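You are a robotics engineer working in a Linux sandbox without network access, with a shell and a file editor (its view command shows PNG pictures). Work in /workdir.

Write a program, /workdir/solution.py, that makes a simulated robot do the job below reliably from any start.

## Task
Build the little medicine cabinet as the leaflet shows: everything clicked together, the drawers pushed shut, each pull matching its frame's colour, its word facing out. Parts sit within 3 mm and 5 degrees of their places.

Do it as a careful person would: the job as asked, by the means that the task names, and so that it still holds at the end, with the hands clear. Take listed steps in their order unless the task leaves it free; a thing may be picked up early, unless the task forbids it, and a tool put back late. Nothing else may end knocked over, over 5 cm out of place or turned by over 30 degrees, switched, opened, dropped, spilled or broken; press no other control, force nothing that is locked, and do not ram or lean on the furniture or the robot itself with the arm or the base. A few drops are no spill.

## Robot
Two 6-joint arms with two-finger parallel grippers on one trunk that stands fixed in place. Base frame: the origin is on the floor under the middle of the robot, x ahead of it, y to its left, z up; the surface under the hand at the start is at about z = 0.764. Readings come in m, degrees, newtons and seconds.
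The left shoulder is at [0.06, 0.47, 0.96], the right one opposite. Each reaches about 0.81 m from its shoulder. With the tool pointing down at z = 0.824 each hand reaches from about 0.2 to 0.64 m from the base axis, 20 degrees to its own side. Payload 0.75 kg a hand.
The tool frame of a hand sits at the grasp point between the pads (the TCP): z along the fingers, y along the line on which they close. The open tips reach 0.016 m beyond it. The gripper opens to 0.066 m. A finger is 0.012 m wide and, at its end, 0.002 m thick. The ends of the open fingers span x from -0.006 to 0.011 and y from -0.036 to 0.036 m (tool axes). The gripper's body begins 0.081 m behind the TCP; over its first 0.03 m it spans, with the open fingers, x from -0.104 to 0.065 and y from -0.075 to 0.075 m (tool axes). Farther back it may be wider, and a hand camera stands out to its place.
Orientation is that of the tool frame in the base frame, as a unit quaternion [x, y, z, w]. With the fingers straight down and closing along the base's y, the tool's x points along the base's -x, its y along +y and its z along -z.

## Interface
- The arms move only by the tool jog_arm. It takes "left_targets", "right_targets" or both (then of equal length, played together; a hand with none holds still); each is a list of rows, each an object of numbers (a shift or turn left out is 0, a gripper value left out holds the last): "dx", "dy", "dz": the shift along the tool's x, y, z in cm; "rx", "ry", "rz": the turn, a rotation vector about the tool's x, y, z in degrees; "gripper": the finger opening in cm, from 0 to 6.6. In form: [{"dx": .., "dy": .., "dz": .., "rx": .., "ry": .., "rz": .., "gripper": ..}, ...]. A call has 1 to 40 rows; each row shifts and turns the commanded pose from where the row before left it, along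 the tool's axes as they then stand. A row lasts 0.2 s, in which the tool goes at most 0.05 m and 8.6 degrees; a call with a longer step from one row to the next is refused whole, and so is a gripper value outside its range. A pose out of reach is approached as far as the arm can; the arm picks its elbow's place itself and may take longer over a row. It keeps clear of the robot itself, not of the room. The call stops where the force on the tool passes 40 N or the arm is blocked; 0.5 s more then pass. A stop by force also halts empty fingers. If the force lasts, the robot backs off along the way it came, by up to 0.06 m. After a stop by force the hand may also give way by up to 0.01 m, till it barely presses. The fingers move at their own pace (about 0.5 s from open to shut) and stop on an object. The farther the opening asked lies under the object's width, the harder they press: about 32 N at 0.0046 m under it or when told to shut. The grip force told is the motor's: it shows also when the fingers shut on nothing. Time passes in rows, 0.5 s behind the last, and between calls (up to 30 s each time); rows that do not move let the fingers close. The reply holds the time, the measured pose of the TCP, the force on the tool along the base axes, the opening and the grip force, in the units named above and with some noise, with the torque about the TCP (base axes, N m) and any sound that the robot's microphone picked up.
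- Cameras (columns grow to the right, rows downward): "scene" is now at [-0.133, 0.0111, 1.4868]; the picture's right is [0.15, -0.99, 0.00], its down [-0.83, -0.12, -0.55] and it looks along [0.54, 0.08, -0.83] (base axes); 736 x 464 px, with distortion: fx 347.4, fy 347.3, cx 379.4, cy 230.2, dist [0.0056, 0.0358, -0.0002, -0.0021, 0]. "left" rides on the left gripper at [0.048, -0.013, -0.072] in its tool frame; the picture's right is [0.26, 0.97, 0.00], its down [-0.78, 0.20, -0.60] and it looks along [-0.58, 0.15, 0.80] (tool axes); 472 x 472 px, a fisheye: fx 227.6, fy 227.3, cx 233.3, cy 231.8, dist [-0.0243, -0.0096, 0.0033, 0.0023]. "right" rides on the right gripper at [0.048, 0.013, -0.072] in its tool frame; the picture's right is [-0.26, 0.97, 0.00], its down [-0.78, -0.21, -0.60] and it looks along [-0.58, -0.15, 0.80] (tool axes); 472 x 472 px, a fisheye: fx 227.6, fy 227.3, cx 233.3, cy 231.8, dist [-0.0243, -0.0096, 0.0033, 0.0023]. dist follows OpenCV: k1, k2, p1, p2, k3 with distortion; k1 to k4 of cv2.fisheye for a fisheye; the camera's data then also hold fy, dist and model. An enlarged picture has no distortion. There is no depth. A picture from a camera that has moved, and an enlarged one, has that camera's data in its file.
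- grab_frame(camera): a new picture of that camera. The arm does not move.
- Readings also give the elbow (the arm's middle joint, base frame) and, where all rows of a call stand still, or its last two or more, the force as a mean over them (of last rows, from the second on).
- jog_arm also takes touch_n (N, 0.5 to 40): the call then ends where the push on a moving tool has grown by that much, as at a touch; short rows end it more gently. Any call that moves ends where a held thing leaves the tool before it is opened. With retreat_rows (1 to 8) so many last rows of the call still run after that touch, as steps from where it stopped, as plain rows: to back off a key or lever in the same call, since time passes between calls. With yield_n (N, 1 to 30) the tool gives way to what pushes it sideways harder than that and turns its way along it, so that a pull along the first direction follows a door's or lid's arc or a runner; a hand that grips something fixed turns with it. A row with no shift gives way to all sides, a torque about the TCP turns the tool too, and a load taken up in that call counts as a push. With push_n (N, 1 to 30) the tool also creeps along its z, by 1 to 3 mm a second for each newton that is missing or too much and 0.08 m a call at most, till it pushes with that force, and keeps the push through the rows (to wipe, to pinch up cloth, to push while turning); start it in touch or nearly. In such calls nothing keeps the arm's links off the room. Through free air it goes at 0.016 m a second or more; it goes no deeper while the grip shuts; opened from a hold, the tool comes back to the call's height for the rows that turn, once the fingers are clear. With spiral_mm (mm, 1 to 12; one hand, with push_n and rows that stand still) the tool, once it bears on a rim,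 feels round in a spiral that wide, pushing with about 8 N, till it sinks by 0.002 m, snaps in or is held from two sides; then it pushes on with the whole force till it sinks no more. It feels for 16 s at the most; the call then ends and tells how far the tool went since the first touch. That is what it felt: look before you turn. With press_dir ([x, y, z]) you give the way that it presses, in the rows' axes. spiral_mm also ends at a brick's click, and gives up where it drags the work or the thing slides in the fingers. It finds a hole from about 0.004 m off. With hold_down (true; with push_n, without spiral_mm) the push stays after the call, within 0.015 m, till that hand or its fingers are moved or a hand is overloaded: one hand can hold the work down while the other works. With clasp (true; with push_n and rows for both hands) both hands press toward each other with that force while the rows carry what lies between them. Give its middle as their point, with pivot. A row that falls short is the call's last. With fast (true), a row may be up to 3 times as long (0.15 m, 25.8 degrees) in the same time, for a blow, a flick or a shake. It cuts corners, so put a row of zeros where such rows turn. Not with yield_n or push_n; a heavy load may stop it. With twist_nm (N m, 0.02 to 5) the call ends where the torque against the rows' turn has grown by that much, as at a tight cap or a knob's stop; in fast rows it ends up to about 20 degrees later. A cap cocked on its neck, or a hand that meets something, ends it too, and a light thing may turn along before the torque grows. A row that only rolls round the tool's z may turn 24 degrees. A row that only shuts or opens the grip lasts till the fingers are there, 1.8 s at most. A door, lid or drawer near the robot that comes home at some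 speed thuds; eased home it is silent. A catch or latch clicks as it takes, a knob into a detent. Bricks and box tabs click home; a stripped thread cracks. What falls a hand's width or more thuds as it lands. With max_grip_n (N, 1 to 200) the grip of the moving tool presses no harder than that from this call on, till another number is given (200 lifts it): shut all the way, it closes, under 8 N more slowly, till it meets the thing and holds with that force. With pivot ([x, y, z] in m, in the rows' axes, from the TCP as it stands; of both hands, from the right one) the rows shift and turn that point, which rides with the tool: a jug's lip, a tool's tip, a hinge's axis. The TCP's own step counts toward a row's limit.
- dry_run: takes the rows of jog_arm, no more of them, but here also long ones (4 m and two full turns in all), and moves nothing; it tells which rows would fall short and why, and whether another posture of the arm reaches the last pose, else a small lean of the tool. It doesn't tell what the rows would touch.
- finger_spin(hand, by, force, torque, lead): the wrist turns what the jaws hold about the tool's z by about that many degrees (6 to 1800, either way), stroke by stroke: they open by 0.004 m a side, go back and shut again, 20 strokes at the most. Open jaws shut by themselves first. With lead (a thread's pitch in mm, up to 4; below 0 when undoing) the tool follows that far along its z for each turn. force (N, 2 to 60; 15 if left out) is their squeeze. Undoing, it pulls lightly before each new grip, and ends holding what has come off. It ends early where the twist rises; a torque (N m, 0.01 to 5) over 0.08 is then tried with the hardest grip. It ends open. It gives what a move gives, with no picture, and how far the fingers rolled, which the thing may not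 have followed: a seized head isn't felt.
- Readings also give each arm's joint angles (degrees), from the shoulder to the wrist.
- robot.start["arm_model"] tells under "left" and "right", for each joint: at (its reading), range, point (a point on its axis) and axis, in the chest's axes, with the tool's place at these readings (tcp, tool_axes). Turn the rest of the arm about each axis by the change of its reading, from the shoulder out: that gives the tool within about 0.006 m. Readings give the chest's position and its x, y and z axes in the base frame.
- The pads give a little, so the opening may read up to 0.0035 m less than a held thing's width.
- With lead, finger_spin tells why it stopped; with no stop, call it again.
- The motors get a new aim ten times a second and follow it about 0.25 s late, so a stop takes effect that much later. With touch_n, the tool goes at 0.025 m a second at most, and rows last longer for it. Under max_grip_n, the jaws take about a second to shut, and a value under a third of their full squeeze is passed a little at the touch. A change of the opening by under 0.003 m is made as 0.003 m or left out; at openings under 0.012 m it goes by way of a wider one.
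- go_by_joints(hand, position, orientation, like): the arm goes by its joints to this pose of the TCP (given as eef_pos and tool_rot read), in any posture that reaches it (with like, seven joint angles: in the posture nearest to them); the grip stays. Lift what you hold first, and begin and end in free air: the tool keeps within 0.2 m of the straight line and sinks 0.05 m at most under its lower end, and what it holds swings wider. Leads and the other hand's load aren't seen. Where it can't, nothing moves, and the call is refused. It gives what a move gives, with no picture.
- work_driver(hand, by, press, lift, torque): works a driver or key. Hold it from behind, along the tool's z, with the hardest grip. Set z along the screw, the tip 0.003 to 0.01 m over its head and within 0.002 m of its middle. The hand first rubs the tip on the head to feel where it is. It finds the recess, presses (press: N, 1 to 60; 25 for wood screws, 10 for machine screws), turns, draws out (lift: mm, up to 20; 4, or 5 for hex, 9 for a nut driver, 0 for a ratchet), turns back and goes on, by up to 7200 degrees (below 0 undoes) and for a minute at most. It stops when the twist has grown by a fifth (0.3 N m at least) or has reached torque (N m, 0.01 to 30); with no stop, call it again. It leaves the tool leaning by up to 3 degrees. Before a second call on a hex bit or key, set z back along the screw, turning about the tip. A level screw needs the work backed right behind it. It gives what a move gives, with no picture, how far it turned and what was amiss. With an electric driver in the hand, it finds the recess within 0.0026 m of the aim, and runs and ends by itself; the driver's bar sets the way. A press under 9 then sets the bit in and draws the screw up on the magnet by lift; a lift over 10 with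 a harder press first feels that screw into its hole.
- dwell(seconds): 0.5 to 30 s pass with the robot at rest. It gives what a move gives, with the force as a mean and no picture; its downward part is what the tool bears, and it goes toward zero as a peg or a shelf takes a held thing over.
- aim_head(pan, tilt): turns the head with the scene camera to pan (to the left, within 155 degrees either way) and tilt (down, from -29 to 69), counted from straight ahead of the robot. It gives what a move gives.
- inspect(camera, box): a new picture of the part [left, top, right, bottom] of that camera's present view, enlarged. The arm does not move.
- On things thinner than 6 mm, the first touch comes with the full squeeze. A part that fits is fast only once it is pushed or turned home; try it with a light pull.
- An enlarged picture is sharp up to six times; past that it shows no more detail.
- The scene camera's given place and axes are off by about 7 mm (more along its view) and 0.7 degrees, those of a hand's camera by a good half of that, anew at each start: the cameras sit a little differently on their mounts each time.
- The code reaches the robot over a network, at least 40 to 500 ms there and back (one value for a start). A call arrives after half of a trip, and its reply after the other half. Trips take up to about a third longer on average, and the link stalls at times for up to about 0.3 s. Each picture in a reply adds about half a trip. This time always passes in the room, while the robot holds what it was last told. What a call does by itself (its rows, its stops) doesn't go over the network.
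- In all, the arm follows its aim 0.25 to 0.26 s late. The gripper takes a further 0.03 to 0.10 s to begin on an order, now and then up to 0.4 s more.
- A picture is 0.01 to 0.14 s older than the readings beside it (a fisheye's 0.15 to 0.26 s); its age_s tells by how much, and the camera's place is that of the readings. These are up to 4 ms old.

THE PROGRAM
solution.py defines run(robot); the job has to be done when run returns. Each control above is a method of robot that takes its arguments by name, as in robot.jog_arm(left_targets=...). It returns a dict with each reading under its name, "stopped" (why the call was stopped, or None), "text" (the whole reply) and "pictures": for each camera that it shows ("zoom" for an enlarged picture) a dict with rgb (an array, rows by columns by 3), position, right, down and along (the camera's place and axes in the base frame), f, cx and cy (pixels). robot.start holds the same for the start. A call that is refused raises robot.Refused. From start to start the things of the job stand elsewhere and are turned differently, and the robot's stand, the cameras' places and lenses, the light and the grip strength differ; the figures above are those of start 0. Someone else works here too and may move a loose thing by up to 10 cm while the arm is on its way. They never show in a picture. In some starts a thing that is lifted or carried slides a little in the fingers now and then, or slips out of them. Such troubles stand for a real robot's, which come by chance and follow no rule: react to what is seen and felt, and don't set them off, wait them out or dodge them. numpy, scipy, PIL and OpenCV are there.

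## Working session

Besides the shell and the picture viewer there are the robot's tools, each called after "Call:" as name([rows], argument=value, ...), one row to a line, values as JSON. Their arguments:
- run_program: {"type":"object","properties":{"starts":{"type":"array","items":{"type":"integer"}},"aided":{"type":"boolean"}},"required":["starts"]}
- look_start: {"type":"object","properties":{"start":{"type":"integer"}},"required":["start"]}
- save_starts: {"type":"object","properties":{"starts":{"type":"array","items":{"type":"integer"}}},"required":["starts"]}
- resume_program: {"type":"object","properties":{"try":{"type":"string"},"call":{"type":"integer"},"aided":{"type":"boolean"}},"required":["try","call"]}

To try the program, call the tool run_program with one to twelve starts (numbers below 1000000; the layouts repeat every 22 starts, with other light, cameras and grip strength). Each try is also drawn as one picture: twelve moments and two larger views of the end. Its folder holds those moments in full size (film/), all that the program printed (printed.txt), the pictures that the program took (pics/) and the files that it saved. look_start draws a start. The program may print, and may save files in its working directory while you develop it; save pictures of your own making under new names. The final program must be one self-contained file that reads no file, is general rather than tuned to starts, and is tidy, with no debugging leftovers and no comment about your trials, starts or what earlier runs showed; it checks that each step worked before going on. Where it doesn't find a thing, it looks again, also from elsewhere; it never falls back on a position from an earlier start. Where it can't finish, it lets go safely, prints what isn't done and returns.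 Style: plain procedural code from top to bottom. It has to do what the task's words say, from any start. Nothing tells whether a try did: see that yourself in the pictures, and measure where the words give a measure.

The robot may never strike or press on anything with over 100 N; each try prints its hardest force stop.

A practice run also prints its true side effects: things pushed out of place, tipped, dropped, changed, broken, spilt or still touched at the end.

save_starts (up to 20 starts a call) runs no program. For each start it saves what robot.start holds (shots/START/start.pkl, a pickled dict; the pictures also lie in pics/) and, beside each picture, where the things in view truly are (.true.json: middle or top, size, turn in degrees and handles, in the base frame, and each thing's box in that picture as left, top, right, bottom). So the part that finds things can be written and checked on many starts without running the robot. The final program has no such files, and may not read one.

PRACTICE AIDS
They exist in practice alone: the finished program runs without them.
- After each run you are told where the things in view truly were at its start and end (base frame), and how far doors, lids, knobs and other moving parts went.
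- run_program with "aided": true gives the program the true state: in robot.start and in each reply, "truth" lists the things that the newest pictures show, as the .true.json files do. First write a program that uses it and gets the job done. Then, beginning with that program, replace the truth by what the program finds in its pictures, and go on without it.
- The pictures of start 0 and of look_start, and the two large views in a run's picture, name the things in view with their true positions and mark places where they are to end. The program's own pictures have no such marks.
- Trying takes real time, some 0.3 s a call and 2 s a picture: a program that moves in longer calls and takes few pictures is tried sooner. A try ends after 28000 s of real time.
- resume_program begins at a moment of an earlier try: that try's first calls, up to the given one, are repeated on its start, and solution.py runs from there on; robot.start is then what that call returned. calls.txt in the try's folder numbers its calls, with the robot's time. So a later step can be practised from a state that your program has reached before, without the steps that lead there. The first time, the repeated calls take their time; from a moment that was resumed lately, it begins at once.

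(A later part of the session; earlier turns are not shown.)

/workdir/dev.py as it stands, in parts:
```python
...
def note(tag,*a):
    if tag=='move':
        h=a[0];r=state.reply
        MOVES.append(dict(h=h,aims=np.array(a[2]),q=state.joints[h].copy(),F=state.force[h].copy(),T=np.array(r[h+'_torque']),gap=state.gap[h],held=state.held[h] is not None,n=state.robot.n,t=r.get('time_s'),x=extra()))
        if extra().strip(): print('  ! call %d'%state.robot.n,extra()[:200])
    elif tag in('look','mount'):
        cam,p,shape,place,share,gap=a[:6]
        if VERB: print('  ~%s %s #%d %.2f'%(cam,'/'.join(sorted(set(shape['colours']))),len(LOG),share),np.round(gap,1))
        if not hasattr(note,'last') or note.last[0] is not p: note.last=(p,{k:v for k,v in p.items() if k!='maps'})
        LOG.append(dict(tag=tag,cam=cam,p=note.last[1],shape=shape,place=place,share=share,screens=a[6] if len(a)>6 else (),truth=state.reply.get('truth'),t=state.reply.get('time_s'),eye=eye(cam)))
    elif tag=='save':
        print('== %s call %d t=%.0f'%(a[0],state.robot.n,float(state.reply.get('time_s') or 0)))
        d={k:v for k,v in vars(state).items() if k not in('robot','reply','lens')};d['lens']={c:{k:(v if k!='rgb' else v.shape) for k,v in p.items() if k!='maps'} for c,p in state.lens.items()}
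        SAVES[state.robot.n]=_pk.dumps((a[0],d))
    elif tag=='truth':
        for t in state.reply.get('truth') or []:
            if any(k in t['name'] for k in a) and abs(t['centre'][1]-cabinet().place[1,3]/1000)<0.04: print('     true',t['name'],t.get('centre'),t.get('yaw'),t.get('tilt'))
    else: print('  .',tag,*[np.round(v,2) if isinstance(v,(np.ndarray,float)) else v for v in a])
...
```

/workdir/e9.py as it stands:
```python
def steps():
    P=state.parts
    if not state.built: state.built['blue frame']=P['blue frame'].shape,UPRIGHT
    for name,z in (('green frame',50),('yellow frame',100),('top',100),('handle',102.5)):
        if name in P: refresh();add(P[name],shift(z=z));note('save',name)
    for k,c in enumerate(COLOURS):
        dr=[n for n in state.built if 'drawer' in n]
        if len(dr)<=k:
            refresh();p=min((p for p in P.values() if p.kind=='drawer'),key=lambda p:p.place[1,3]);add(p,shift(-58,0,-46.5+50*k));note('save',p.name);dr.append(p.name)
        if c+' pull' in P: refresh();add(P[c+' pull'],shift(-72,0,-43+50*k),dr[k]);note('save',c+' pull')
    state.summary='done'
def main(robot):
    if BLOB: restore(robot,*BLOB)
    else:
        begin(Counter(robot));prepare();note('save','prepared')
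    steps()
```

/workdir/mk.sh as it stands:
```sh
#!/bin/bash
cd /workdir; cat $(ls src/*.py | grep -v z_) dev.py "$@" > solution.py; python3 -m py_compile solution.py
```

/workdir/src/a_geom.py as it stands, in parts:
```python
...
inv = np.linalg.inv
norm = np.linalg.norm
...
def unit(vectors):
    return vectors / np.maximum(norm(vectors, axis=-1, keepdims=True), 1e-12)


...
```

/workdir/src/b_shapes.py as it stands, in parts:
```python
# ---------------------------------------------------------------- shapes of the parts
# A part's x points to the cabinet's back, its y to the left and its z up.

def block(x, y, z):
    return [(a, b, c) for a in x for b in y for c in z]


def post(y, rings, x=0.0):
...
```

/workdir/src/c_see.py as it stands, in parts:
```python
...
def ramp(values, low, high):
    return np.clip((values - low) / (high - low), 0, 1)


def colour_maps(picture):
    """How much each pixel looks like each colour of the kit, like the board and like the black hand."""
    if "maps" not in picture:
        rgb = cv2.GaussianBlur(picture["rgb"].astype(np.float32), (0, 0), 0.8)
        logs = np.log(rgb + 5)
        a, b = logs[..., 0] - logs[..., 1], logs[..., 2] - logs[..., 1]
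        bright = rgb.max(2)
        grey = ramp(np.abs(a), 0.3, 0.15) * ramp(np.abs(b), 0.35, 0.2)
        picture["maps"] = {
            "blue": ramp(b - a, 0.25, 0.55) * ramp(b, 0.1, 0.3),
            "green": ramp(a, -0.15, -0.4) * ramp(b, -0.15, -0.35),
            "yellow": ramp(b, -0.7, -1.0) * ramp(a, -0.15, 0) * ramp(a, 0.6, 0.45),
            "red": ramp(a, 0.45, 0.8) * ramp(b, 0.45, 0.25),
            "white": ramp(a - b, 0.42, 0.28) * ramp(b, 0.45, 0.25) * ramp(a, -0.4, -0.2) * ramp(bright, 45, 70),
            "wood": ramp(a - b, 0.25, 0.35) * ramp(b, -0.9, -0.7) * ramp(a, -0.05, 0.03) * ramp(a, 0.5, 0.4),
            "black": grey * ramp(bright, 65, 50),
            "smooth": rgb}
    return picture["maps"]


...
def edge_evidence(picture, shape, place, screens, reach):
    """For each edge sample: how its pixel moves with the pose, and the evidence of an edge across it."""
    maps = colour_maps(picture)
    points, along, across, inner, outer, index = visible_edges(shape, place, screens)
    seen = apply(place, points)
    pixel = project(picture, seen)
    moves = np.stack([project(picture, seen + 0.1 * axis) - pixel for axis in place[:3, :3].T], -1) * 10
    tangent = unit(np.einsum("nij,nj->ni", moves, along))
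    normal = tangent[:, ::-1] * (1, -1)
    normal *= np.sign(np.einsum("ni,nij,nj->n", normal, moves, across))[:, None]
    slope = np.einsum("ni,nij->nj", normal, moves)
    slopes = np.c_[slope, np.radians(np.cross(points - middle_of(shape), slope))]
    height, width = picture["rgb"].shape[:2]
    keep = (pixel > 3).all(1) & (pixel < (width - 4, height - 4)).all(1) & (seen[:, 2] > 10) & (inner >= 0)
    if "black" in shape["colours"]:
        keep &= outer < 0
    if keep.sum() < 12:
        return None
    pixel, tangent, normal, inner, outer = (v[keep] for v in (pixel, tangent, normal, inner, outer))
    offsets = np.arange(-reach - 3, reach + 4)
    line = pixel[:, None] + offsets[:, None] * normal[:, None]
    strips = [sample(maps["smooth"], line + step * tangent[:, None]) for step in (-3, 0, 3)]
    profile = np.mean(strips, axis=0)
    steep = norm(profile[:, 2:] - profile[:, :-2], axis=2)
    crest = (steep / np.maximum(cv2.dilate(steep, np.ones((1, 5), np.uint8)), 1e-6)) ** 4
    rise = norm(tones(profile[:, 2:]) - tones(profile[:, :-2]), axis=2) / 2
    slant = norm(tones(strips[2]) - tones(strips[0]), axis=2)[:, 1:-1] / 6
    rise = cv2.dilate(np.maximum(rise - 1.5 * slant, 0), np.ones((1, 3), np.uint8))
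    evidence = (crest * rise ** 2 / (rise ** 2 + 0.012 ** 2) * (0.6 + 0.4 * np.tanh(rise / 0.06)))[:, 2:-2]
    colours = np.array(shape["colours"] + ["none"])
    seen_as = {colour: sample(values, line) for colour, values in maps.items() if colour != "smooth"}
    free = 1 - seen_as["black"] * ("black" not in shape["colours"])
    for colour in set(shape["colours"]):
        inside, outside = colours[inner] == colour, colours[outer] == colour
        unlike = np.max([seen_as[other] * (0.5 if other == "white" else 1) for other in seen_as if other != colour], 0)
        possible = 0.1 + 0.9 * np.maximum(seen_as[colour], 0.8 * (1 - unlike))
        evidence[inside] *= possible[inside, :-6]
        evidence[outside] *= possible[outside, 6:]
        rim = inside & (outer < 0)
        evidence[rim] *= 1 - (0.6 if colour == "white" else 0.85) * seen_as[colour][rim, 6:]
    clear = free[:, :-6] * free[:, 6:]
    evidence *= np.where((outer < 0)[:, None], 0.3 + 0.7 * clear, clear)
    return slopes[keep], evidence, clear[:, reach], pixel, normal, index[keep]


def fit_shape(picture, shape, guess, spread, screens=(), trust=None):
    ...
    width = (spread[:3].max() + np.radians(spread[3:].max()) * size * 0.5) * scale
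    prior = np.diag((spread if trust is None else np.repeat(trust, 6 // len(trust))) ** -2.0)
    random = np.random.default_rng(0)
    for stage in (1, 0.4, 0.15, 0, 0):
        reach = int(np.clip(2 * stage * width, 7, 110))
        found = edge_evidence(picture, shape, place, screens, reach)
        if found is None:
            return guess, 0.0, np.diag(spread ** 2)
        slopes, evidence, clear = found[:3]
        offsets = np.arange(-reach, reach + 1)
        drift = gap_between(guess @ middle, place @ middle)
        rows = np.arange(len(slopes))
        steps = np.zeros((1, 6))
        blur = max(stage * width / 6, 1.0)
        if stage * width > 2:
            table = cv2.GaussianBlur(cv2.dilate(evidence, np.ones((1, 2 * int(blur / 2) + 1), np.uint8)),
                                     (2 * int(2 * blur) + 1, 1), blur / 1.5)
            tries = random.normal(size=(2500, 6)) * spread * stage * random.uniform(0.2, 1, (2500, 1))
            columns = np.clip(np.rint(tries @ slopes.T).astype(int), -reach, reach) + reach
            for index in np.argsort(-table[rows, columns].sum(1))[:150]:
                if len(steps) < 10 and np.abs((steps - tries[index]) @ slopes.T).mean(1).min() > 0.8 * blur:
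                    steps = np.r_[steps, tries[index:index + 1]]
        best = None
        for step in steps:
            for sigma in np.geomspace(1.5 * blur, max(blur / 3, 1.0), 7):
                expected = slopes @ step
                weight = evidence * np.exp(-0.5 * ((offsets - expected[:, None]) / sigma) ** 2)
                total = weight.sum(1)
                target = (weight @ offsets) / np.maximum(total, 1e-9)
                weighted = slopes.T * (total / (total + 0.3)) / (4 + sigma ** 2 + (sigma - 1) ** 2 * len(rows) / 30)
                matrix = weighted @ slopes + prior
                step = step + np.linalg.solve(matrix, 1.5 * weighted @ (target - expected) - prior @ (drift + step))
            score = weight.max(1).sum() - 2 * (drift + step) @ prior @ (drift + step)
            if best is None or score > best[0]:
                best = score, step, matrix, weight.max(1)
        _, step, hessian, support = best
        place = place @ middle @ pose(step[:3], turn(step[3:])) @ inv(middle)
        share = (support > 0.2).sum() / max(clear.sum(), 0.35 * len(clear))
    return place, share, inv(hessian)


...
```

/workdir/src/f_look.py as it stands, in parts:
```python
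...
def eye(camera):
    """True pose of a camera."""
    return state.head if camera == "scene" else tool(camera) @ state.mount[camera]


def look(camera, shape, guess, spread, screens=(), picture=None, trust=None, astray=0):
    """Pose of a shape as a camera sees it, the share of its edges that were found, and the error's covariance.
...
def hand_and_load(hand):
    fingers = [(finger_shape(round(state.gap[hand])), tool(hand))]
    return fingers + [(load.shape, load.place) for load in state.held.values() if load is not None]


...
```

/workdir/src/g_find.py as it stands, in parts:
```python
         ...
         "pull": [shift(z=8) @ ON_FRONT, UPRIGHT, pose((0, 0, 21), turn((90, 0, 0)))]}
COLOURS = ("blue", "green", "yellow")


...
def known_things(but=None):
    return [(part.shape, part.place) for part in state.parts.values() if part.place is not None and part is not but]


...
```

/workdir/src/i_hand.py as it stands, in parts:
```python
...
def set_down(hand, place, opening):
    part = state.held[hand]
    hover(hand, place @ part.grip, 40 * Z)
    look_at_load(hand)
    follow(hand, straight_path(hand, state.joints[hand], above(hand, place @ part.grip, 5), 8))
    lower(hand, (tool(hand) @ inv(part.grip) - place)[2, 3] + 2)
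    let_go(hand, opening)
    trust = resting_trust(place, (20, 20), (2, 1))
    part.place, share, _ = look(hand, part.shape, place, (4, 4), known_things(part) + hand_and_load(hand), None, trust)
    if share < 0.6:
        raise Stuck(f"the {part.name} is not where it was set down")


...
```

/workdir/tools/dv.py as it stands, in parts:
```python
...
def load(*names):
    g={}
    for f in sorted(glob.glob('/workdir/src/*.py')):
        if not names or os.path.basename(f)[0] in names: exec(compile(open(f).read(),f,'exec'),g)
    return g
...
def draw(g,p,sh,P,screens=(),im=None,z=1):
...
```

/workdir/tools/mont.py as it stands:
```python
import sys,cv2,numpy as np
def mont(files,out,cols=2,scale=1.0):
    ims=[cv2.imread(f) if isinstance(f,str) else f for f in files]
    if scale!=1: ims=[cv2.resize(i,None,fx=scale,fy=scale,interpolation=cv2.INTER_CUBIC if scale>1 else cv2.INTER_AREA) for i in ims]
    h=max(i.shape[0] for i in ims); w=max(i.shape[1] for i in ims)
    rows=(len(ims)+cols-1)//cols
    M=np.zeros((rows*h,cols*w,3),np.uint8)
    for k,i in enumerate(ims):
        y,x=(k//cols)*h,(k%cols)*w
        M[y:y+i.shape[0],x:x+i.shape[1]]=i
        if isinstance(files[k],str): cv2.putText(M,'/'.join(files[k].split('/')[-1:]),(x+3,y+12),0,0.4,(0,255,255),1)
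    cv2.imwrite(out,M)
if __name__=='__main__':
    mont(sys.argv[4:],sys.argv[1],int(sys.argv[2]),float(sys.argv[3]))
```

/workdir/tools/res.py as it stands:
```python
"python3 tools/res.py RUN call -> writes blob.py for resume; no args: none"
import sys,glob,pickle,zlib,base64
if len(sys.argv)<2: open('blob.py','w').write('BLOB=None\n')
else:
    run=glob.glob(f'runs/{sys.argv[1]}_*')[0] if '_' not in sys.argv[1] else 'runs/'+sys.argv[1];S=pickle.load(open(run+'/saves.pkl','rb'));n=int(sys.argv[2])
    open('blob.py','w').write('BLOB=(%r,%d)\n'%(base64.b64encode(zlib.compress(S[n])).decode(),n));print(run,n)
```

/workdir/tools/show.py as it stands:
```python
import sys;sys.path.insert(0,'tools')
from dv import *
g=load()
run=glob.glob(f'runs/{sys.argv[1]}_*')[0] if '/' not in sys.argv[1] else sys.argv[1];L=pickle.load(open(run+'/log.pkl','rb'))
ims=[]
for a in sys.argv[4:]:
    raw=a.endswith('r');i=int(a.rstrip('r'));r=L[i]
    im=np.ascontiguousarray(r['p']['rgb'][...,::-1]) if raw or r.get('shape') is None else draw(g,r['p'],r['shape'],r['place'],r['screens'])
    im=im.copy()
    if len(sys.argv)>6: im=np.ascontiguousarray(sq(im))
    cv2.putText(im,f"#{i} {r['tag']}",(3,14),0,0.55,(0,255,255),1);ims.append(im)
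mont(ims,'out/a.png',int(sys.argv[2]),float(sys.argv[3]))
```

```bash
cd /workdir && cat tools/fit_test.py; cat tools/dv.py; ls runs; python3 - <<'E'
import sys;sys.path.insert(0,'tools')
from dv import *
g=load()
L=pickle.load(open(glob.glob('runs/026_*')[0]+'/log.pkl','rb'))
for i,pts in((43,[(250,260),(200,280),(300,230)]),(44,[(230,260),(330,230),(420,290),(50,380)]),(46,[(230,270),(230,325),(420,260),(30,340)])):
    print(i,[L[i]['p']['rgb'][y-2:y+3,x-2:x+3].mean((0,1)).round() for x,y in pts],L[i]['p']['f'])
E
```

```text
"fit_test.py RUN spread_mm spread_deg idx... : refit from perturbed starts; how many land on the best"
import sys,time;sys.path.insert(0,'tools')
from dv import *
g=load();np.set_printoptions(precision=1,suppress=True,linewidth=170)
L=pickle.load(open(glob.glob(f'runs/{sys.argv[1]}_*')[0]+'/log.pkl','rb'));s=(float(sys.argv[2]),float(sys.argv[3]))
rng=np.random.default_rng(1);tot=n=0;t0=time.time()
for i in map(int,sys.argv[4:]):
    r=L[i]
    if set(r['shape']['colours'])=={'red'}: r['shape']=g['handle_shape']()
    p=dict(r['p']);M=g['pose'](g['middle_of'](r['shape']));out=[]
    for k in range(8):
        st=g['moved'](r['place']@M,rng.normal(size=6)*np.repeat(s,3)*0.6*(k>0))@g['inv'](M)
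        P,sh,C=g['fit_shape'](p,r['shape'],st,s,r['screens'],(20,6));out.append((sh,g['gap_between'](r['place']@M,P@M),np.sqrt(np.diag(C))))
    b=max(out,key=lambda o:o[0]);good=sum(o[0]>b[0]-0.04 for o in out);tot+=good;n+=8
    print(i,r['cam'],'was %.2f'%r['share'],'best %.2f'%b[0],b[1],'sd',b[2],'good',good,'scatter',np.std([o[1] for o in out],0))
print(tot,n,'%.2f s per fit'%((time.time()-t0)/n))
import sys,glob,pickle,json,os
sys.path.insert(0,'/workdir/tools')
from mont import mont
if os.path.exists('/workdir/out/a.png'): os.remove('/workdir/out/a.png')
def load(*names):
    g={}
    for f in sorted(glob.glob('/workdir/src/*.py')):
        if not names or os.path.basename(f)[0] in names: exec(compile(open(f).read(),f,'exec'),g)
    return g
import numpy as np,cv2
def draw(g,p,sh,P,screens=(),im=None,z=1):
    if im is None:
        im=np.ascontiguousarray(p['rgb'][...,::-1]).copy()
        if z!=1: im=cv2.resize(im,None,fx=z,fy=z,interpolation=cv2.INTER_CUBIC)
    f=g['edge_evidence'](p,sh,P,screens,3)
    if f is None: return im
    for u,e in zip(f[3],f[1]):
        u=(u+0.5)*z-0.5
        cv2.circle(im,(int(round(u[0]*8)),int(round(u[1]*8))),7,(255,0,255) if e[2:5].max()>0.2 else (0,0,0),-1,cv2.LINE_AA,3)
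    return im
def sq(im): return im if im.shape[1]<=im.shape[0] else im[:,(im.shape[1]-im.shape[0])//2:(im.shape[1]+im.shape[0])//2]
002_start1
003_start0
005_start0
006_start0
007_start0
008_start3
009_start1
010_start3
011_start3
012_start0
012_start1
012_start10
012_start11
012_start2
012_start3
012_start4
012_start5
012_start6
012_start7
012_start8
012_start9
013_start10
014_start3
015_start6
016_start3
017_start3
018_start5
019_start5
020_start3
021_start3
022_start3
023_start3
024_start1
024_start2
024_start5
025_start3
026_start3
43 [array([17., 21., 31.]), array([16., 20., 32.]), array([17., 20., 31.])] 629.8
44 [array([27., 32., 45.]), array([27., 34., 49.]), array([28., 26., 24.]), array([26., 24., 22.])] 581.8
46 [array([ 60.,  78., 123.]), array([67., 58., 59.]), array([22., 20., 23.]), array([46., 40., 31.])] 593.9
```

```bash
cd /workdir && cp -r src /tmp/src_before && python3 - <<'E'
import re
p='src/c_see.py';s=open(p).read()
s=s.replace('''        picture["maps"] = {
            "blue": ramp(b - a, 0.25, 0.55) * ramp(b, 0.1, 0.3),''','''        blue = ramp(b - a, 0.25, 0.5) * ramp(b, 0.1, 0.3)
        picture["maps"] = {
            "blue": blue,''')
s=s.replace('''"black": grey * ramp(bright, 65, 50),''','''"black": grey * ramp(bright, 65, 50) * (1 - blue),''')
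s=s.replace('''    """For each edge sample: how its pixel moves with the pose, and the evidence of an edge across it."""''','''    """For each edge sample: how its pixel moves with the pose, and the evidence for and against an edge across it."""''')
s=s.replace('''    pixel, tangent, normal, inner, outer = (v[keep] for v in (pixel, tangent, normal, inner, outer))
''','''    facing = (shape["edges"][index, 6:12].reshape(-1, 2, 3) * unit(inv(place)[:3, 3] - points)[:, None]).sum(2)
    mirroring = ramp(np.where(facing > 0, facing, 1).min(1), 0.45, 0.25)[:, None]
    pixel, tangent, normal, inner, outer, mirroring = (v[keep] for v in (pixel, tangent, normal, inner, outer, mirroring))
''')
s=s.replace('''    for colour in set(shape["colours"]):
        inside, outside = colours[inner] == colour, colours[outer] == colour
        unlike = np.max([seen_as[other] * (0.5 if other == "white" else 1) for other in seen_as if other != colour], 0)
        possible = 0.1 + 0.9 * np.maximum(seen_as[colour], 0.8 * (1 - unlike))
''','''    against = np.zeros_like(evidence)
    for colour in set(shape["colours"]):
        inside, outside = colours[inner] == colour, colours[outer] == colour
        unlike = np.max([seen_as[other] * (0.5 if other == "white" else 1) for other in seen_as if other != colour], 0)
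        possible = 0.1 + 0.9 * np.maximum(seen_as[colour], 0.8 * (1 - unlike * (1 - 0.7 * mirroring)))
''')
s=s.replace('''        evidence[rim] *= 1 - (0.6 if colour == "white" else 0.85) * seen_as[colour][rim, 6:]
''','''        evidence[rim] *= 1 - (0.6 if colour == "white" else 0.85) * seen_as[colour][rim, 6:]
        if colour in (*COLOURS, "red"):
            against[rim] += 0.6 * seen_as[colour][rim, 6:]
            against[inside] += 0.4 * (seen_as["wood"] * (1 - mirroring) * (1 - seen_as[colour]))[inside, :-6]
''')
s=s.replace('''    return slopes[keep], evidence, clear[:, reach], pixel, normal, index[keep]''','''    return slopes[keep], evidence, clear[:, reach], pixel, against''')
s=s.replace('''        slopes, evidence, clear = found[:3]
''','''        slopes, evidence, clear, _, against = found
''')
s=s.replace('''            table = cv2.GaussianBlur(cv2.dilate(evidence, np.ones((1, 2 * int(blur / 2) + 1), np.uint8)),''','''            table = cv2.GaussianBlur(cv2.dilate(evidence - 0.5 * against, np.ones((1, 2 * int(blur / 2) + 1), np.uint8)),''')
s=s.replace('''            score = weight.max(1).sum() - 2 * (drift + step) @ prior @ (drift + step)
''','''            columns = np.clip(np.rint(slopes @ step).astype(int), -reach, reach) + reach
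            score = (weight.max(1) - against[rows, columns]).sum() - 2 * (drift + step) @ prior @ (drift + step)
''')
open(p,'w').write(s)
p='src/g_find.py';s=open(p).read()
s=s.replace('COLOURS = ("blue", "green", "yellow")\n','');open(p,'w').write(s)
p='src/b_shapes.py';s=open(p).read()
s=s.replace('''its y to the left and its z up.

''','''its y to the left and its z up.

COLOURS = ("blue", "green", "yellow")


''');open(p,'w').write(s)
p='dev.py';s=open(p).read()
s=s.replace("place=place,share=share,","place=place,share=share,gap=gap,");open(p,'w').write(s)
E
grep -n "edge_evidence" -r src tools | grep -v pyc
cat > /tmp/t1.py <<'E'
import sys;sys.path.insert(0,'tools')
from dv import *
g=load();np.set_printoptions(precision=1,suppress=True,linewidth=170)
L=pickle.load(open(glob.glob('runs/026_*')[0]+'/log.pkl','rb'))
ims=[]
for i,gap,sp in((43,[0.3,-0.1,-4.1,-0.1,-1.6,0.1],(4,3)),(44,[0.6,-0.3,-1.8,-1.2,-1.1,0.3],(3,3)),(46,[-5.7,-3.4,-7.2,0.4,8.4,0],(3,3)),(47,[8.3,-0.8,-0.3,0,0.3,-0.8],(4,4))):
    r=L[i];p=dict(r['p']);guess=r['place']@np.linalg.inv(g['moved'](np.eye(4),np.array(gap)))
    P,sh,C=g['fit_shape'](p,r['shape'],guess,sp,r['screens'],(6,6));print(i,sh,g['gap_between'](guess,P),np.sqrt(np.diag(C)))
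    ims.append(draw(g,p,r['shape'],P,r['screens']))
mont(ims,'out/a.png',4,0.8)
E
python3 /tmp/t1.py
```

```text
src/c_see.py:102:def edge_evidence(picture, shape, place, screens, reach):
src/c_see.py:169:        found = edge_evidence(picture, shape, place, screens, reach)
src/g_find.py:184:    found = edge_evidence(picture, part.shape, to_camera @ part.place, screens, 3)
tools/pfit.py:20:            f=edge_evidence(p,sh,poses[k],(),R)
tools/shapefit.py:17:        sl,ev,cl,px,nr,idx=edge_evidence(p,sh,P,(),R)
tools/dv.py:15:    f=g['edge_evidence'](p,sh,P,screens,3)
43 1.0754795615286405 [ 0.3 -0.1 -4.2 -0.2 -1.8  0.1] [0.2 0.1 0.3 0.6 0.3 0.5]
44 0.7997116251800589 [ 1.   0.5  1.6  2.   2.3 -0.5] [0.1 0.2 0.4 1.3 0.3 0.3]
46 0.9835445753248068 [ 0.6  0.8  3.6  3.2  3.2 -0.9] [0.1 0.1 0.3 1.1 0.3 0.3]
47 0.41385685090135804 [ 8.2 -0.7 -0.3 -0.   4.9 -0.8] [0.2 0.8 2.7 4.9 0.3 0.4]
```

View /workdir/out/a.png

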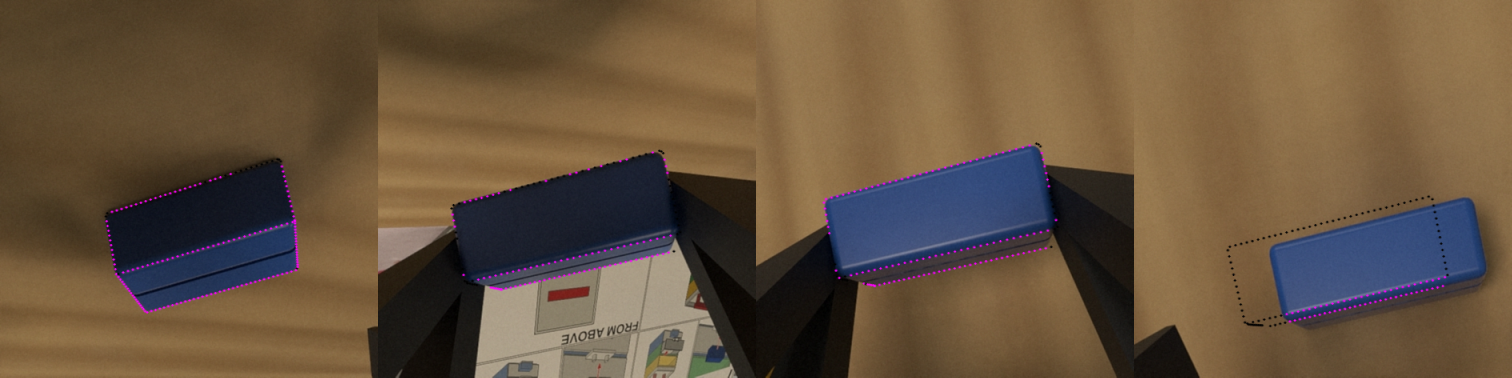

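```bash
cd /workdir && python3 - <<'E'
p='src/c_see.py';s=open(p).read()
s=s.replace('''    offsets = np.arange(-reach - 3, reach + 4)
''','''    side = int(np.clip(picture["f"] / norm(seen, axis=1).mean(), 3, 6))
    offsets = np.arange(-reach - side, reach + side + 1)
''')
s=s.replace('''(0.6 + 0.4 * np.tanh(rise / 0.06)))[:, 2:-2]''','''(0.6 + 0.4 * np.tanh(rise / 0.06)))[:, side - 1:1 - side]''')
s=s.replace(':-6]',':-2 * side]').replace(', 6:]',', 2 * side:]')
open(p,'w').write(s)
p='src/i_hand.py';s=open(p).read()
s=s.replace('''look(hand, part.shape, place, (4, 4), known_things(part) + hand_and_load(hand), None, trust)''','''look(hand, part.shape, place, (4, 4), known_things(part) + hand_and_load(hand), None, trust, 12)''')
open(p,'w').write(s)
E
sed -n 100,150p src/c_see.py; python3 /tmp/t1.py;  python3 tools/res.py 026 267; ./mk.sh blob.py e9.py
```

```text
def edge_evidence(picture, shape, place, screens, reach):
    """For each edge sample: how its pixel moves with the pose, and the evidence for and against an edge across it."""
    maps = colour_maps(picture)
    points, along, across, inner, outer, index = visible_edges(shape, place, screens)
    seen = apply(place, points)
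    pixel = project(picture, seen)
    moves = np.stack([project(picture, seen + 0.1 * axis) - pixel for axis in place[:3, :3].T], -1) * 10
    tangent = unit(np.einsum("nij,nj->ni", moves, along))
    normal = tangent[:, ::-1] * (1, -1)
    normal *= np.sign(np.einsum("ni,nij,nj->n", normal, moves, across))[:, None]
    slope = np.einsum("ni,nij->nj", normal, moves)
    slopes = np.c_[slope, np.radians(np.cross(points - middle_of(shape), slope))]
    height, width = picture["rgb"].shape[:2]
    keep = (pixel > 3).all(1) & (pixel < (width - 4, height - 4)).all(1) & (seen[:, 2] > 10) & (inner >= 0)
    if "black" in shape["colours"]:
        keep &= outer < 0
    if keep.sum() < 12:
        return None
    facing = (shape["edges"][index, 6:12].reshape(-1, 2, 3) * unit(inv(place)[:3, 3] - points)[:, None]).sum(2)
    mirroring = ramp(np.where(facing > 0, facing, 1).min(1), 0.45, 0.25)[:, None]
    pixel, tangent, normal, inner, outer, mirroring = (v[keep] for v in (pixel, tangent, normal, inner, outer, mirroring))
    side = int(np.clip(picture["f"] / norm(seen, axis=1).mean(), 3, 6))
    offsets = np.arange(-reach - side, reach + side + 1)
    line = pixel[:, None] + offsets[:, None] * normal[:, None]
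    strips = [sample(maps["smooth"], line + step * tangent[:, None]) for step in (-3, 0, 3)]
    profile = np.mean(strips, axis=0)
    steep = norm(profile[:, 2:] - profile[:, :-2], axis=2)
    crest = (steep / np.maximum(cv2.dilate(steep, np.ones((1, 5), np.uint8)), 1e-6)) ** 4
    rise = norm(tones(profile[:, 2:]) - tones(profile[:, :-2]), axis=2) / 2
    slant = norm(tones(strips[2]) - tones(strips[0]), axis=2)[:, 1:-1] / 6
    rise = cv2.dilate(np.maximum(rise - 1.5 * slant, 0), np.ones((1, 3), np.uint8))
    evidence = (crest * rise ** 2 / (rise ** 2 + 0.012 ** 2) * (0.6 + 0.4 * np.tanh(rise / 0.06)))[:, side - 1:1 - side]
    colours = np.array(shape["colours"] + ["none"])
    seen_as = {colour: sample(values, line) for colour, values in maps.items() if colour != "smooth"}
    free = 1 - seen_as["black"] * ("black" not in shape["colours"])
    against = np.zeros_like(evidence)
    for colour in set(shape["colours"]):
        inside, outside = colours[inner] == colour, colours[outer] == colour
        unlike = np.max([seen_as[other] * (0.5 if other == "white" else 1) for other in seen_as if other != colour], 0)
        possible = 0.1 + 0.9 * np.maximum(seen_as[colour], 0.8 * (1 - unlike * (1 - 0.7 * mirroring)))
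        evidence[inside] *= possible[inside, :-2 * side]
        evidence[outside] *= possible[outside, 2 * side:]
        rim = inside & (outer < 0)
        evidence[rim] *= 1 - (0.6 if colour == "white" else 0.85) * seen_as[colour][rim, 2 * side:]
        if colour in (*COLOURS, "red"):
            against[rim] += 0.6 * seen_as[colour][rim, 2 * side:]
            against[inside] += 0.4 * (seen_as["wood"] * (1 - mirroring) * (1 - seen_as[colour]))[inside, :-2 * side]
    clear = free[:, :-2 * side] * free[:, 2 * side:]
    evidence *= np.where((outer < 0)[:, None], 0.3 + 0.7 * clear, clear)
43 1.0006604985563718 [ 0.3 -0.1 -3.8 -0.1  0.1 -0. ] [0.2 0.1 0.3 0.6 0.3 0.4]
44 0.9626276115812323 [ 0.5 -0.9 -2.   1.1 -1.1 -0.3] [0.1 0.2 0.4 1.1 0.3 0.4]
46 0.8527850268685006 [-0.3  0.1 -2.2 -1.7 -2.1  0.6] [0.1 0.1 0.4 0.9 0.3 0.4]
47 0.5741838852678701 [ 10.1  -1.8 -10.6  -1.4  -4.4  -0.5] [0.2 0.4 0.8 2.3 0.4 0.7]
runs/026_start3 267
```

Call:
resume_program(try="026_start3", call=267, aided=true)

```text
start 3: the program ran to its end; ended at 747 s after 89 calls; force stops 0; side effects: none; picture: runs/027_start3/film.png
truly, at the start (base frame, m): blue drawer frame middle [0.445, 0.22, 0.801], turned -90.0 degrees; small drawer middle [0.34, 0.515, 0.794], turned -90.0 degrees; small drawer middle [0.34, 0.37, 0.794], turned -90.0 degrees; small drawer middle [0.34, 0.07, 0.794], turned -90.0 degrees; green drawer frame middle [0.505, 0.37, 0.8], turned -90.0 degrees; yellow drawer frame middle [0.505, 0.515, 0.8], turned -90.0 degrees; cabinet top middle [0.505, 0.07, 0.783], turned -90.0 degrees; carrying handle middle [0.54, -0.07, 0.794], turned -90.0 degrees; blue drawer pull middle [0.419, -0.043, 0.781], turned -48.0 degrees; green drawer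 pull middle [0.487, -0.108, 0.781], turned -54.0 degrees; yellow drawer pull middle [0.283, -0.094, 0.781], turned 108.0 degrees; medicine cabinet kit board middle [0.415, 0.22, 0.768], turned -90.0 degrees; medicine cabinet leaflet middle [0.703, 0.21, 0.897], turned -92.0 degrees
truly, at the end (base frame, m): blue drawer frame middle [0.47, 0.223, 0.801], turned -86.0 degrees; small drawer middle [0.34, 0.515, 0.794], turned -90.0 degrees; small drawer middle [0.34, 0.37, 0.794], turned -90.0 degrees; small drawer middle [0.43, 0.22, 0.803], turned -86.0 degrees; green drawer frame middle [0.47, 0.223, 0.852], turned -86.0 degrees; yellow drawer frame middle [0.47, 0.223, 0.902], turned -86.0 degrees; cabinet top middle [0.47, 0.223, 0.935], turned -86.0 degrees; carrying handle middle [0.47, 0.223, 0.954], turned -86.0 degrees; blue drawer pull middle [0.372, 0.216, 0.797], turned -86.0 degrees; green drawer pull middle [0.487, -0.108, 0.781], turned -54.0 degrees; yellow drawer pull middle [0.283, -0.094, 0.781], turned 108.0 degrees; yellow t-shirt middle [0.377, -0.427, 0.775], its own corners (two of the hem, then the upper outer ends) [[0.486, -0.4, 0.777], [0.485, -0.475, 0.772], [0.406, -0.494, 0.773], [0.406, -0.364, 0.775]], the middle of its top edge [0.488, -0.423, 0.773], 29% lying open; right tool box catch middle [0.638, -0.427, 0.896], turned to 0.0 degrees (shut 0.0, open 100.0); medicine cabinet kit board middle [0.415, 0.22, 0.768], turned -90.0 degrees
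truly, parts that move: right tool box catch turns from 0 (shut) to 100 (open) degrees: 0 at the start, 0 to 0 on the way, 0 at the end
k (most recent call last): | line 1624, in run | line 1643, in main | line 1637, in steps | line 1576, in add | line 1531, in look_again | <run_path>.Stuck: the blue frame is not where it should be |
```

```bash
cd /workdir && grep -v 'there\|true .*frame\|line up' runs/027*/log.txt | cut -c1-170 | tail -100
```

```text
  . travel right 43 168.02
  ~right blue/green/red/white/yellow #6 0.69 [ 4.1 -1.1 -1.8 -0.  -0.3  0. ]
  . errors right [ 1.53  0.29 -0.11 -4.27 -0.65  4.51  9.33  5.49  0.99] shift [-0.31  0.22 -0.27 -0.11  0.04  0.03]
  ~right blue #7 0.79 [-0.1 -0.3 -0.1  0.1  1.6  0.4]
  . at [ 0.66  0.24 -0.9 ] [0.12 0.19 0.28]
  . at [ 1.21  0.74 -0.87] [0.44 0.02 0.11]
  . at [ 0.75  0.31 -0.98] [0.29 0.2  0.12]
  . gap 41.3
  . at [ 0.72 -2.04 -3.81] [0.11 0.68 0.21]
  ~right blue #8 0.94 [-0.8  0.2  0.3 -1.  -1.2  0.2]
  . grip [ 0.7   0.6   1.    1.23 -1.06  0.34]
  . travel right 5 0.0
  ~right blue/green/red/white/yellow #9 0.69 [-2.  -3.8  0.5 -0.5  0.1 -0.4]
  . errors right [ 1.65  0.27 -0.17 -4.25 -0.75  4.48  9.65  3.95  0.35] shift [ 0.3  -0.08  0.17  0.1  -0.15 -0.13]
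  ~right blue #10 0.84 [-0.   0.  -0.1 -0.5 -0.2  0.2]
  . at [ 0.67 -0.96 -0.98] [0.23 0.32 0.45]
  ~right blue #11 0.99 [ 0.9  0.3 -2.3 -0.3 -0.  -1.1]
== set down call 305 t=0
  . plan blue pull 1 2.62 6 [('left', [371, -107, 788], [-54, 54, 65, -47, 34, -111]), ('left', [370, 221, 805], [-55, 20, 131, 86, 34, 43])]
  . travel right 25 0.0
  . travel left 37 0.0
  ~left blue/green/yellow #12 0.84 [ 0.2 29.1  6.9  2.8 -0.2  0.9]
  . errors left [-0.47  1.19 -0.72  1.44 -1.35  0.55  5.64  2.4   4.06] shift [-1.86  0.49  0.01  0.15 -0.05 -0.05]
  ~left blue #13 1.11 [ 1.7 -0.1  0.7  1.1 -0.3  0.2]
  . at [0.79 0.38 1.32] [0.37 0.2  0.43]
  . at [ 2.24 -0.35  3.39] [0.35 0.5  0.32]
  . at [ 0.84 -0.35  1.79] [0.1  0.18 0.49]
  . at [ 0.63 -0.53  1.45] [-0.06  0.25  0.25]
  . gap 41.3
  . at [-0.48  2.59 -7.15] [-0.26 -0.7   0.03]
  ~left blue #14 0.99 [-0.1  0.2  1.7  1.  -0.8 -0.1]
  . grip [ 0.98 -0.09  0.44 -0.9  -0.49 -0.41]
  . travel left 44 0.37
  ~left blue/green/red/white/yellow #15 0.23 [ 9.1 10.2 -8.2  0.5 -0.5 -0.4]
  . watch right 2.22 [285  25 828] [65 33 88  0 38  3]
  . travel right 24 2.6
  ~right blue/green/red/white/yellow #16 0.59 [-13.5  14.1   4.3  -0.3   0.5  -2.2]
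  . errors right [ 1.94  0.61 -0.4  -4.42 -0.82  4.7  10.8   1.82  2.48] shift [ 0.52  0.39 -0.52  0.01  0.02 -0.19]
  ~right white #17 0.70 [ 0.3  3.3 -0.9  0.1 -0.5 -0. ]
  ~right blue #18 1.02 [-0.8  0.7  1.9 -2.4  0.3  0. ]
  . sight right [-0.8   0.7   1.88 -2.43  0.34  0.05] [2.97 5.32 1.23 0.59 1.46 0.88]
  ~scene white #19 0.00 [ 0.  0.  0.  0. -0.  0.]
  ~left white #20 0.96 [ 2.6  0.9 -2.1  0.4 -0.3 -0.4]
  ~left blue #21 0.78 [ 2.5 -3.4 -2.9 -2.  -5.6 -0.5]
  . sight left [ 1.73 -2.67 -0.94 -4.42 -5.27 -0.36] [0.29 0.94 1.23 2.33 0.66 0.51]
  ~right white #22 0.72 [ 0.   0.1 -0.   0.  -0.1  0. ]
  ~right blue #23 0.91 [-0.9  0.8 -0.2 -0.3  4.4  0.4]
  . sight right [-0.86  0.85 -0.2  -0.27  4.45  0.41] [1.64 2.76 0.72 0.54 1.27 0.7 ]
  ~scene white #24 0.00 [ 0.  0.  0.  0. -0.  0.]
  ~left white #25 0.74 [-0.1  0.2  0.1 -0.4  0.  -0.2]
  ~left blue #26 0.96 [-2.4 -3.1  0.9  1.5  0.6  0.3]
  . sight left [-3.18 -2.35  0.9   1.3   4.78  0.69] [0.33 0.82 0.94 1.69 0.6  0.55]
  . relative [ 0.55 -0.65 31.34 -2.61 -0.32  0.73] [0.25 0.53 0.28 0.48 0.52 0.35]
  ~right white #27 0.69 [ 1.3  2.8 -0.3  0.2 -0.6  0.2]
  ~right blue #28 1.03 [-0.2  2.5 -0.4  1.   0.4  1. ]
  . sight right [-0.2   2.54 -0.39  1.04  0.39  1.05] [2.22 3.48 1.3  0.79 1.42 1.23]
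  ~scene white #29 0.00 [ 0.  0.  0.  0. -0.  0.]
  ~left white #30 0.97 [ 1.   0.   0.2  0.4 -0.3 -0.2]
  ~left blue #31 1.08 [-0.2 -1.   0.1  1.1 -0.1 -0.5]
  . sight left [-0.84  0.87 -0.13  2.03  0.28  0.33] [0.31 0.7  1.   1.8  0.68 0.59]
  ~right white #32 0.70 [ 0.1  0.1 -0.   0.  -0.1  0.1]
  ~right blue #33 1.00 [ 0.8  1.5 -0.5  0.1  0.2  0.9]
  . sight right [ 0.8   1.52 -0.52  0.06  0.17  0.86] [2.22 3.47 1.3  0.78 1.42 1.23]
  ~scene white #34 0.00 [ 0.  0.  0.  0. -0.  0.]
  ~left white #35 0.97 [ 0.  -0.   0.1  0.1 -0.   0. ]
  ~left blue #36 1.08 [-0.4 -1.1  0.1  0.9 -0.1 -0.6]
  . sight left [ 0.11 -0.14 -0.26  0.91  0.03  0.08] [0.31 0.7  1.   1.8  0.69 0.59]
  . relative [ 0.89 -1.11 12.63  0.51 -0.53  0.54] [0.25 0.47 0.32 0.62 0.55 0.41]
     true blue drawer pull [0.375, 0.219, 0.809] -89.0 1
  . lowered [ 1.21  0.54 -7.48  1.47 -3.37  1.8 ] [-2.2  3.2  3.1]
  ~right white #37 0.73 [ 1.9  1.5 -1.2 -0.2 -1.5  0.7]
  ~right blue #38 0.61 [-2.1 -0.2 -1.4 -0.2  1.5 -0.1]
  . sight right [-2.09 -0.16 -1.36 -0.22  1.55 -0.11] [2.76 4.26 2.11 1.73 2.05 2.11]
  ~scene white #39 1.00 [ 1.4 -0.4  0.1 -0.2  0.1  0.2]
  ~scene blue #40 0.00 [ 0.  0.  0.  0. -0.  0.]
  ~left white #41 1.00 [ 1.4  0.5 -0.7 -0.2 -1.2  0.4]
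  ~left blue #42 1.03 [ 0.7 -0.1  2.4  1.2 -0.3 -0.5]
  . sight left [-1.1   0.03  0.89  1.09  1.03 -0.52] [0.33 0.76 0.9  2.01 0.71 0.69]
  ~right white #43 0.74 [-0.1 -0.1  0.1  0.1 -0.3  0.1]
  ~right blue #44 0.66 [-0.   0.6  2.4  1.2 -1.2  0.5]
  . sight right [-0.01  0.62  2.45  1.18 -1.21  0.48] [2.34 3.38 1.91 2.21 1.81 2.55]
  ~scene white #45 1.00 [-0.2 -0.  -0.1 -0.2 -0.   0.2]
  ~scene blue #46 0.00 [ 0.  0.  0.  0. -0. -0.]
  ~left white #47 0.99 [-0.  -0.   0.1  0.1 -0.1  0. ]
  ~left blue #48 1.03 [-0.4 -1.1  0.3  1.4  0.2  0.6]
  . sight left [-0.22 -0.3   2.53  2.17 -0.77  0.8 ] [0.32 0.75 0.9  2.01 0.7  0.68]
  . relative [-0.03  0.92  1.99  1.69 -2.27  0.93] [0.28 0.51 0.45 1.13 0.61 0.53]
     true blue drawer pull [0.375, 0.22, 0.798] -88.0 3
  . press 3 [-1.13 -0.56 -2.21] [-0.4 -1.2  5.3]
  . press 6 [-3.5  -0.27 -7.38] [-1.6  2.2  9.3]
  . press 9 [-3.15 -0.45 -7.82] [-4.1  3.8 22.2]
  ! call 350 heard: snap
  . press 12 [-3.26 -0.62 -9.11] [-3.2  4.3 25.9]
  . at [ 2.49 -0.38  0.22] [ 0.14  0.41 -0.57]
     true blue drawer pull [0.372, 0.216, 0.797] -86.0 0
     true blue drawer pull [0.372, 0.216, 0.797] -86.0 0
  . travel right 30 0.0
  . travel left 16 0.04
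  ~scene blue/green/red/white/yellow #49 0.47 [-0.8  0.7  0.2  0.1 -0.4  3.6]
Traceback (most recent call last): | line 1624, in run | line 1643, in main | line 1637, in steps | line 1576, in add | line 1531, in look_again | <run_path>.Stuck: the b
```

View /workdir/runs/027_start3/film.png

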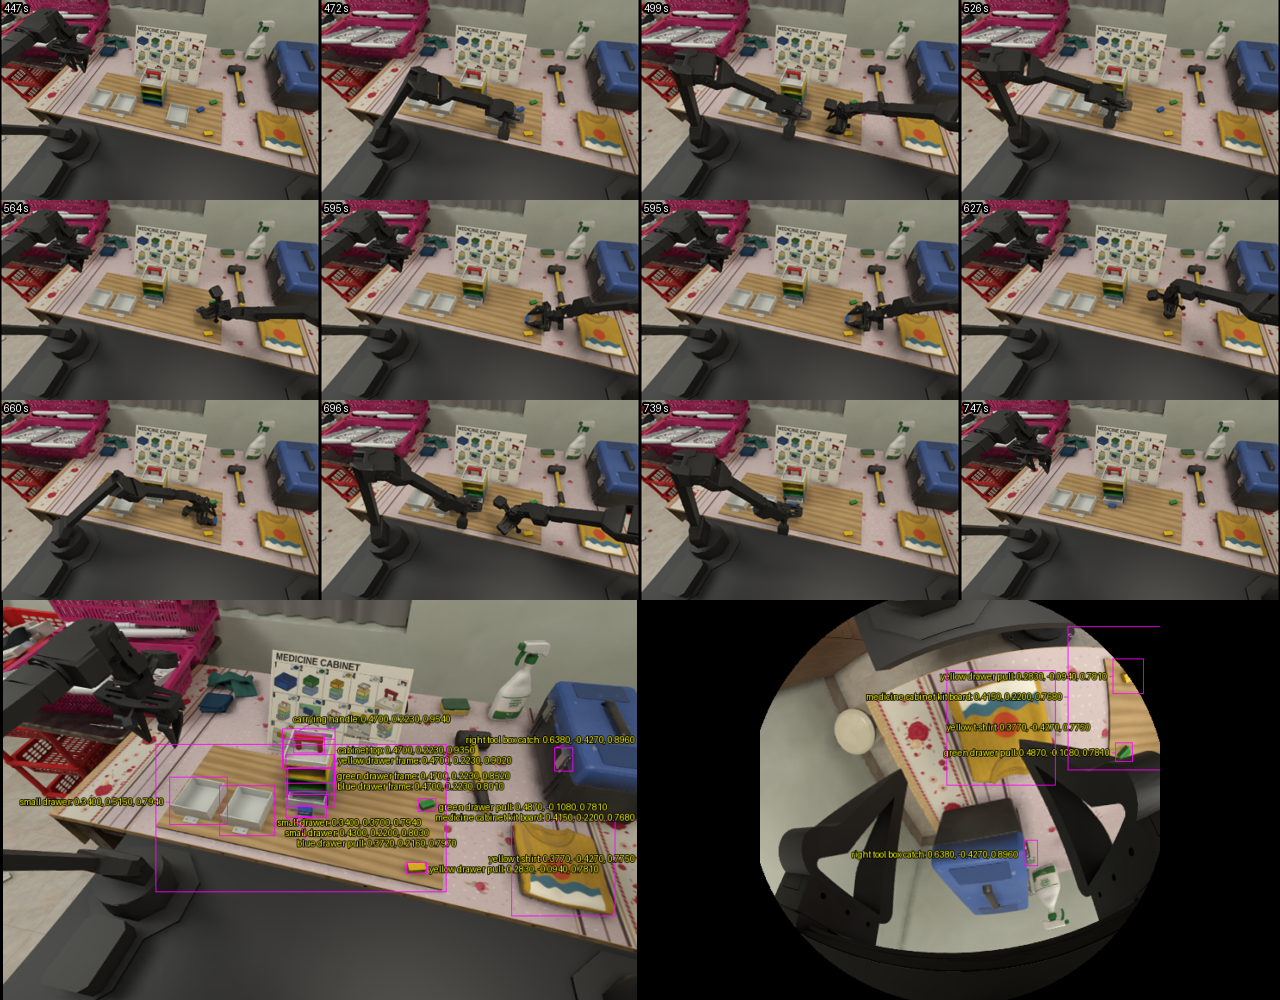

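```bash
cd /workdir && grep 'true \|press\|lowered\|line up' runs/027*/log.txt | cut -c1-170 | tail -32; python3 tools/show.py 027 3 0.9 15 31 28 37 41 49; cat tools/mv.py; python3 tools/mv.py 027 340 356
```

```text
     true blue drawer frame [0.471, 0.222, 0.801] -88.0 0
     true blue drawer pull [0.375, 0.219, 0.809] -89.0 1
  . line up [-0.   -0.32  0.   -1.01  0.18 -0.54] 4.02
  . line up [-0.27 -0.6   0.   -0.9   0.36 -0.82] 4.96
  . line up [-0.42  0.16  0.   -0.61  0.43 -1.06] 5.27
  . line up [-0.59  0.32  0.   -0.36  0.42 -1.44] 5.48
  . line up [-1.53  0.04  0.   -0.16  0.81 -1.79] 6.84
  . line up [-2.38  1.84  0.    0.17  1.27 -1.95] 8.62
  . line up [-2.77  0.37  0.    0.41  1.61 -2.45] 9.16
  . line up [-3.22 -0.27  0.    0.7   1.91 -2.8 ] 9.79
  . line up [-3.18  2.09  0.    1.05  2.27 -3.07] 11.68
  . line up [-2.09 -1.76  0.    0.79  2.36 -3.59] 10.37
  . line up [-2.    0.03  0.    1.11  2.75 -3.65] 11.84
  . line up [-2.94 -0.43  0.   -1.2   3.12 -1.62] 13.52
  . lowered [ 1.21  0.54 -7.48  1.47 -3.37  1.8 ] [-2.2  3.2  3.1]
     true blue drawer frame [0.471, 0.222, 0.801] -88.0 0
     true blue drawer pull [0.375, 0.22, 0.798] -88.0 3
  . press 3 [-1.13 -0.56 -2.21] [-0.4 -1.2  5.3]
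  . press 6 [-3.5  -0.27 -7.38] [-1.6  2.2  9.3]
  . press 9 [-3.15 -0.45 -7.82] [-4.1  3.8 22.2]
  . press 12 [-3.26 -0.62 -9.11] [-3.2  4.3 25.9]
     true blue drawer frame [0.47, 0.223, 0.801] -86.0 0
     true blue drawer pull [0.372, 0.216, 0.797] -86.0 0
     true blue drawer frame [0.47, 0.223, 0.801] -86.0 0
     true blue drawer pull [0.372, 0.216, 0.797] -86.0 0
import pickle,glob,sys,numpy as np
np.set_printoptions(precision=1,suppress=True,linewidth=170)
M=pickle.load(open(glob.glob('runs/%s_*'%sys.argv[1])[0]+'/moves.pkl','rb'))
for m in M:
    if int(sys.argv[2])<=m['n']<=int(sys.argv[3]): print(m['h'][0],m['n'],len(m['aims']),'q',m['q'],'q-aim',m['q']-m['aims'][-1],'F',m['F'],'T',(m['T']*100).round(),m['x'][:80])
l 340 5 q [-56.3  19.4 130.2  85.5  38.7  40.8] q-aim [ 0.   0.8  0.9  1.1  0.  -1.7] F [-0.8  3.   1.6] T [-8. 16. -5.] 
l 341 5 q [-56.4  19.4 130.1  85.8  39.3  43.5] q-aim [-0.2  0.9  0.8  0.7  0.3 -1.3] F [-1.8  2.7  1.1] T [-12.  13.  -4.] 
l 342 5 q [-56.8  19.4 130.   86.2  39.6  42.5] q-aim [-0.2  0.8  0.9  0.9  0.1 -1.6] F [-0.1 -0.3  0.1] T [-5.  9.  3.] 
l 343 14 q [-56.9  22.9 130.   86.9  39.9  41.4] q-aim [-0.1  0.6  0.9  1.2  0.  -1.7] F [-2.2  3.2  3.1] T [-7. 13. -9.] 
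l 347 5 q [-56.9  23.2 129.9  86.6  39.6  40.3] q-aim [-0.1  0.4  0.4  1.3  0.2 -1.7] F [-0.4 -1.2  5.3] T [  5. -17.   9.] 
l 348 6 q [-57.2  24.  129.8  86.4  39.5  40.3] q-aim [-0.4  0.3  0.1  1.6  0.7 -1.1] F [-1.6  2.2  9.3] T [ 11. -27. -11.] 
l 349 6 q [-57.2  24.1 129.9  87.   39.6  39.2] q-aim [-0.4 -0.8  0.1  1.9  1.3 -0.8] F [-4.1  3.8 22.2] T [ 33. -37.  16.] 
l 350 5 q [-57.   24.2 129.8  86.8  39.2  38.7] q-aim [-0.2 -1.  -0.1  2.5  1.4 -1.2] F [-3.2  4.3 25.9] T [ 23. -55.  -2.] heard: snap
l 351 5 q [-57.2  24.3 129.6  87.   39.5  38.2] q-aim [-0.2  0.9  0.7  0.7  0.1 -1.1] F [-1.2  2.3  1. ] T [ 0. 29.  7.] 
l 352 2 q [-57.2  24.3 129.6  87.3  39.5  38. ] q-aim [-0.2  0.9  0.8  1.   0.1 -1.4] F [-1.3  1.4  1.3] T [ 1. -8.  6.] 
l 353 13 q [-61.5  16.8 132.   77.9  42.5  44.8] q-aim [ 0.1  1.1  0.6  0.9  0.  -1.4] F [ 1.6 -1.4 -1.6] T [ 5. -1.  6.] 
r 354 34 q [ -0.1 -25.3 112.3   0.3  93.3  -0.3] q-aim [-0.1  0.   0.9  0.3  0.1 -0.3] F [ 1.7  0.1 -0.6] T [ 2. 10.  1.] 
l 355 35 q [  0.5 -26.1 112.8  -0.8  92.3   1. ] q-aim [ 0.5 -0.5  1.7 -0.2 -0.9  0.4] F [0.8 0.4 1.2] T [-2. 12.  1.] 
```

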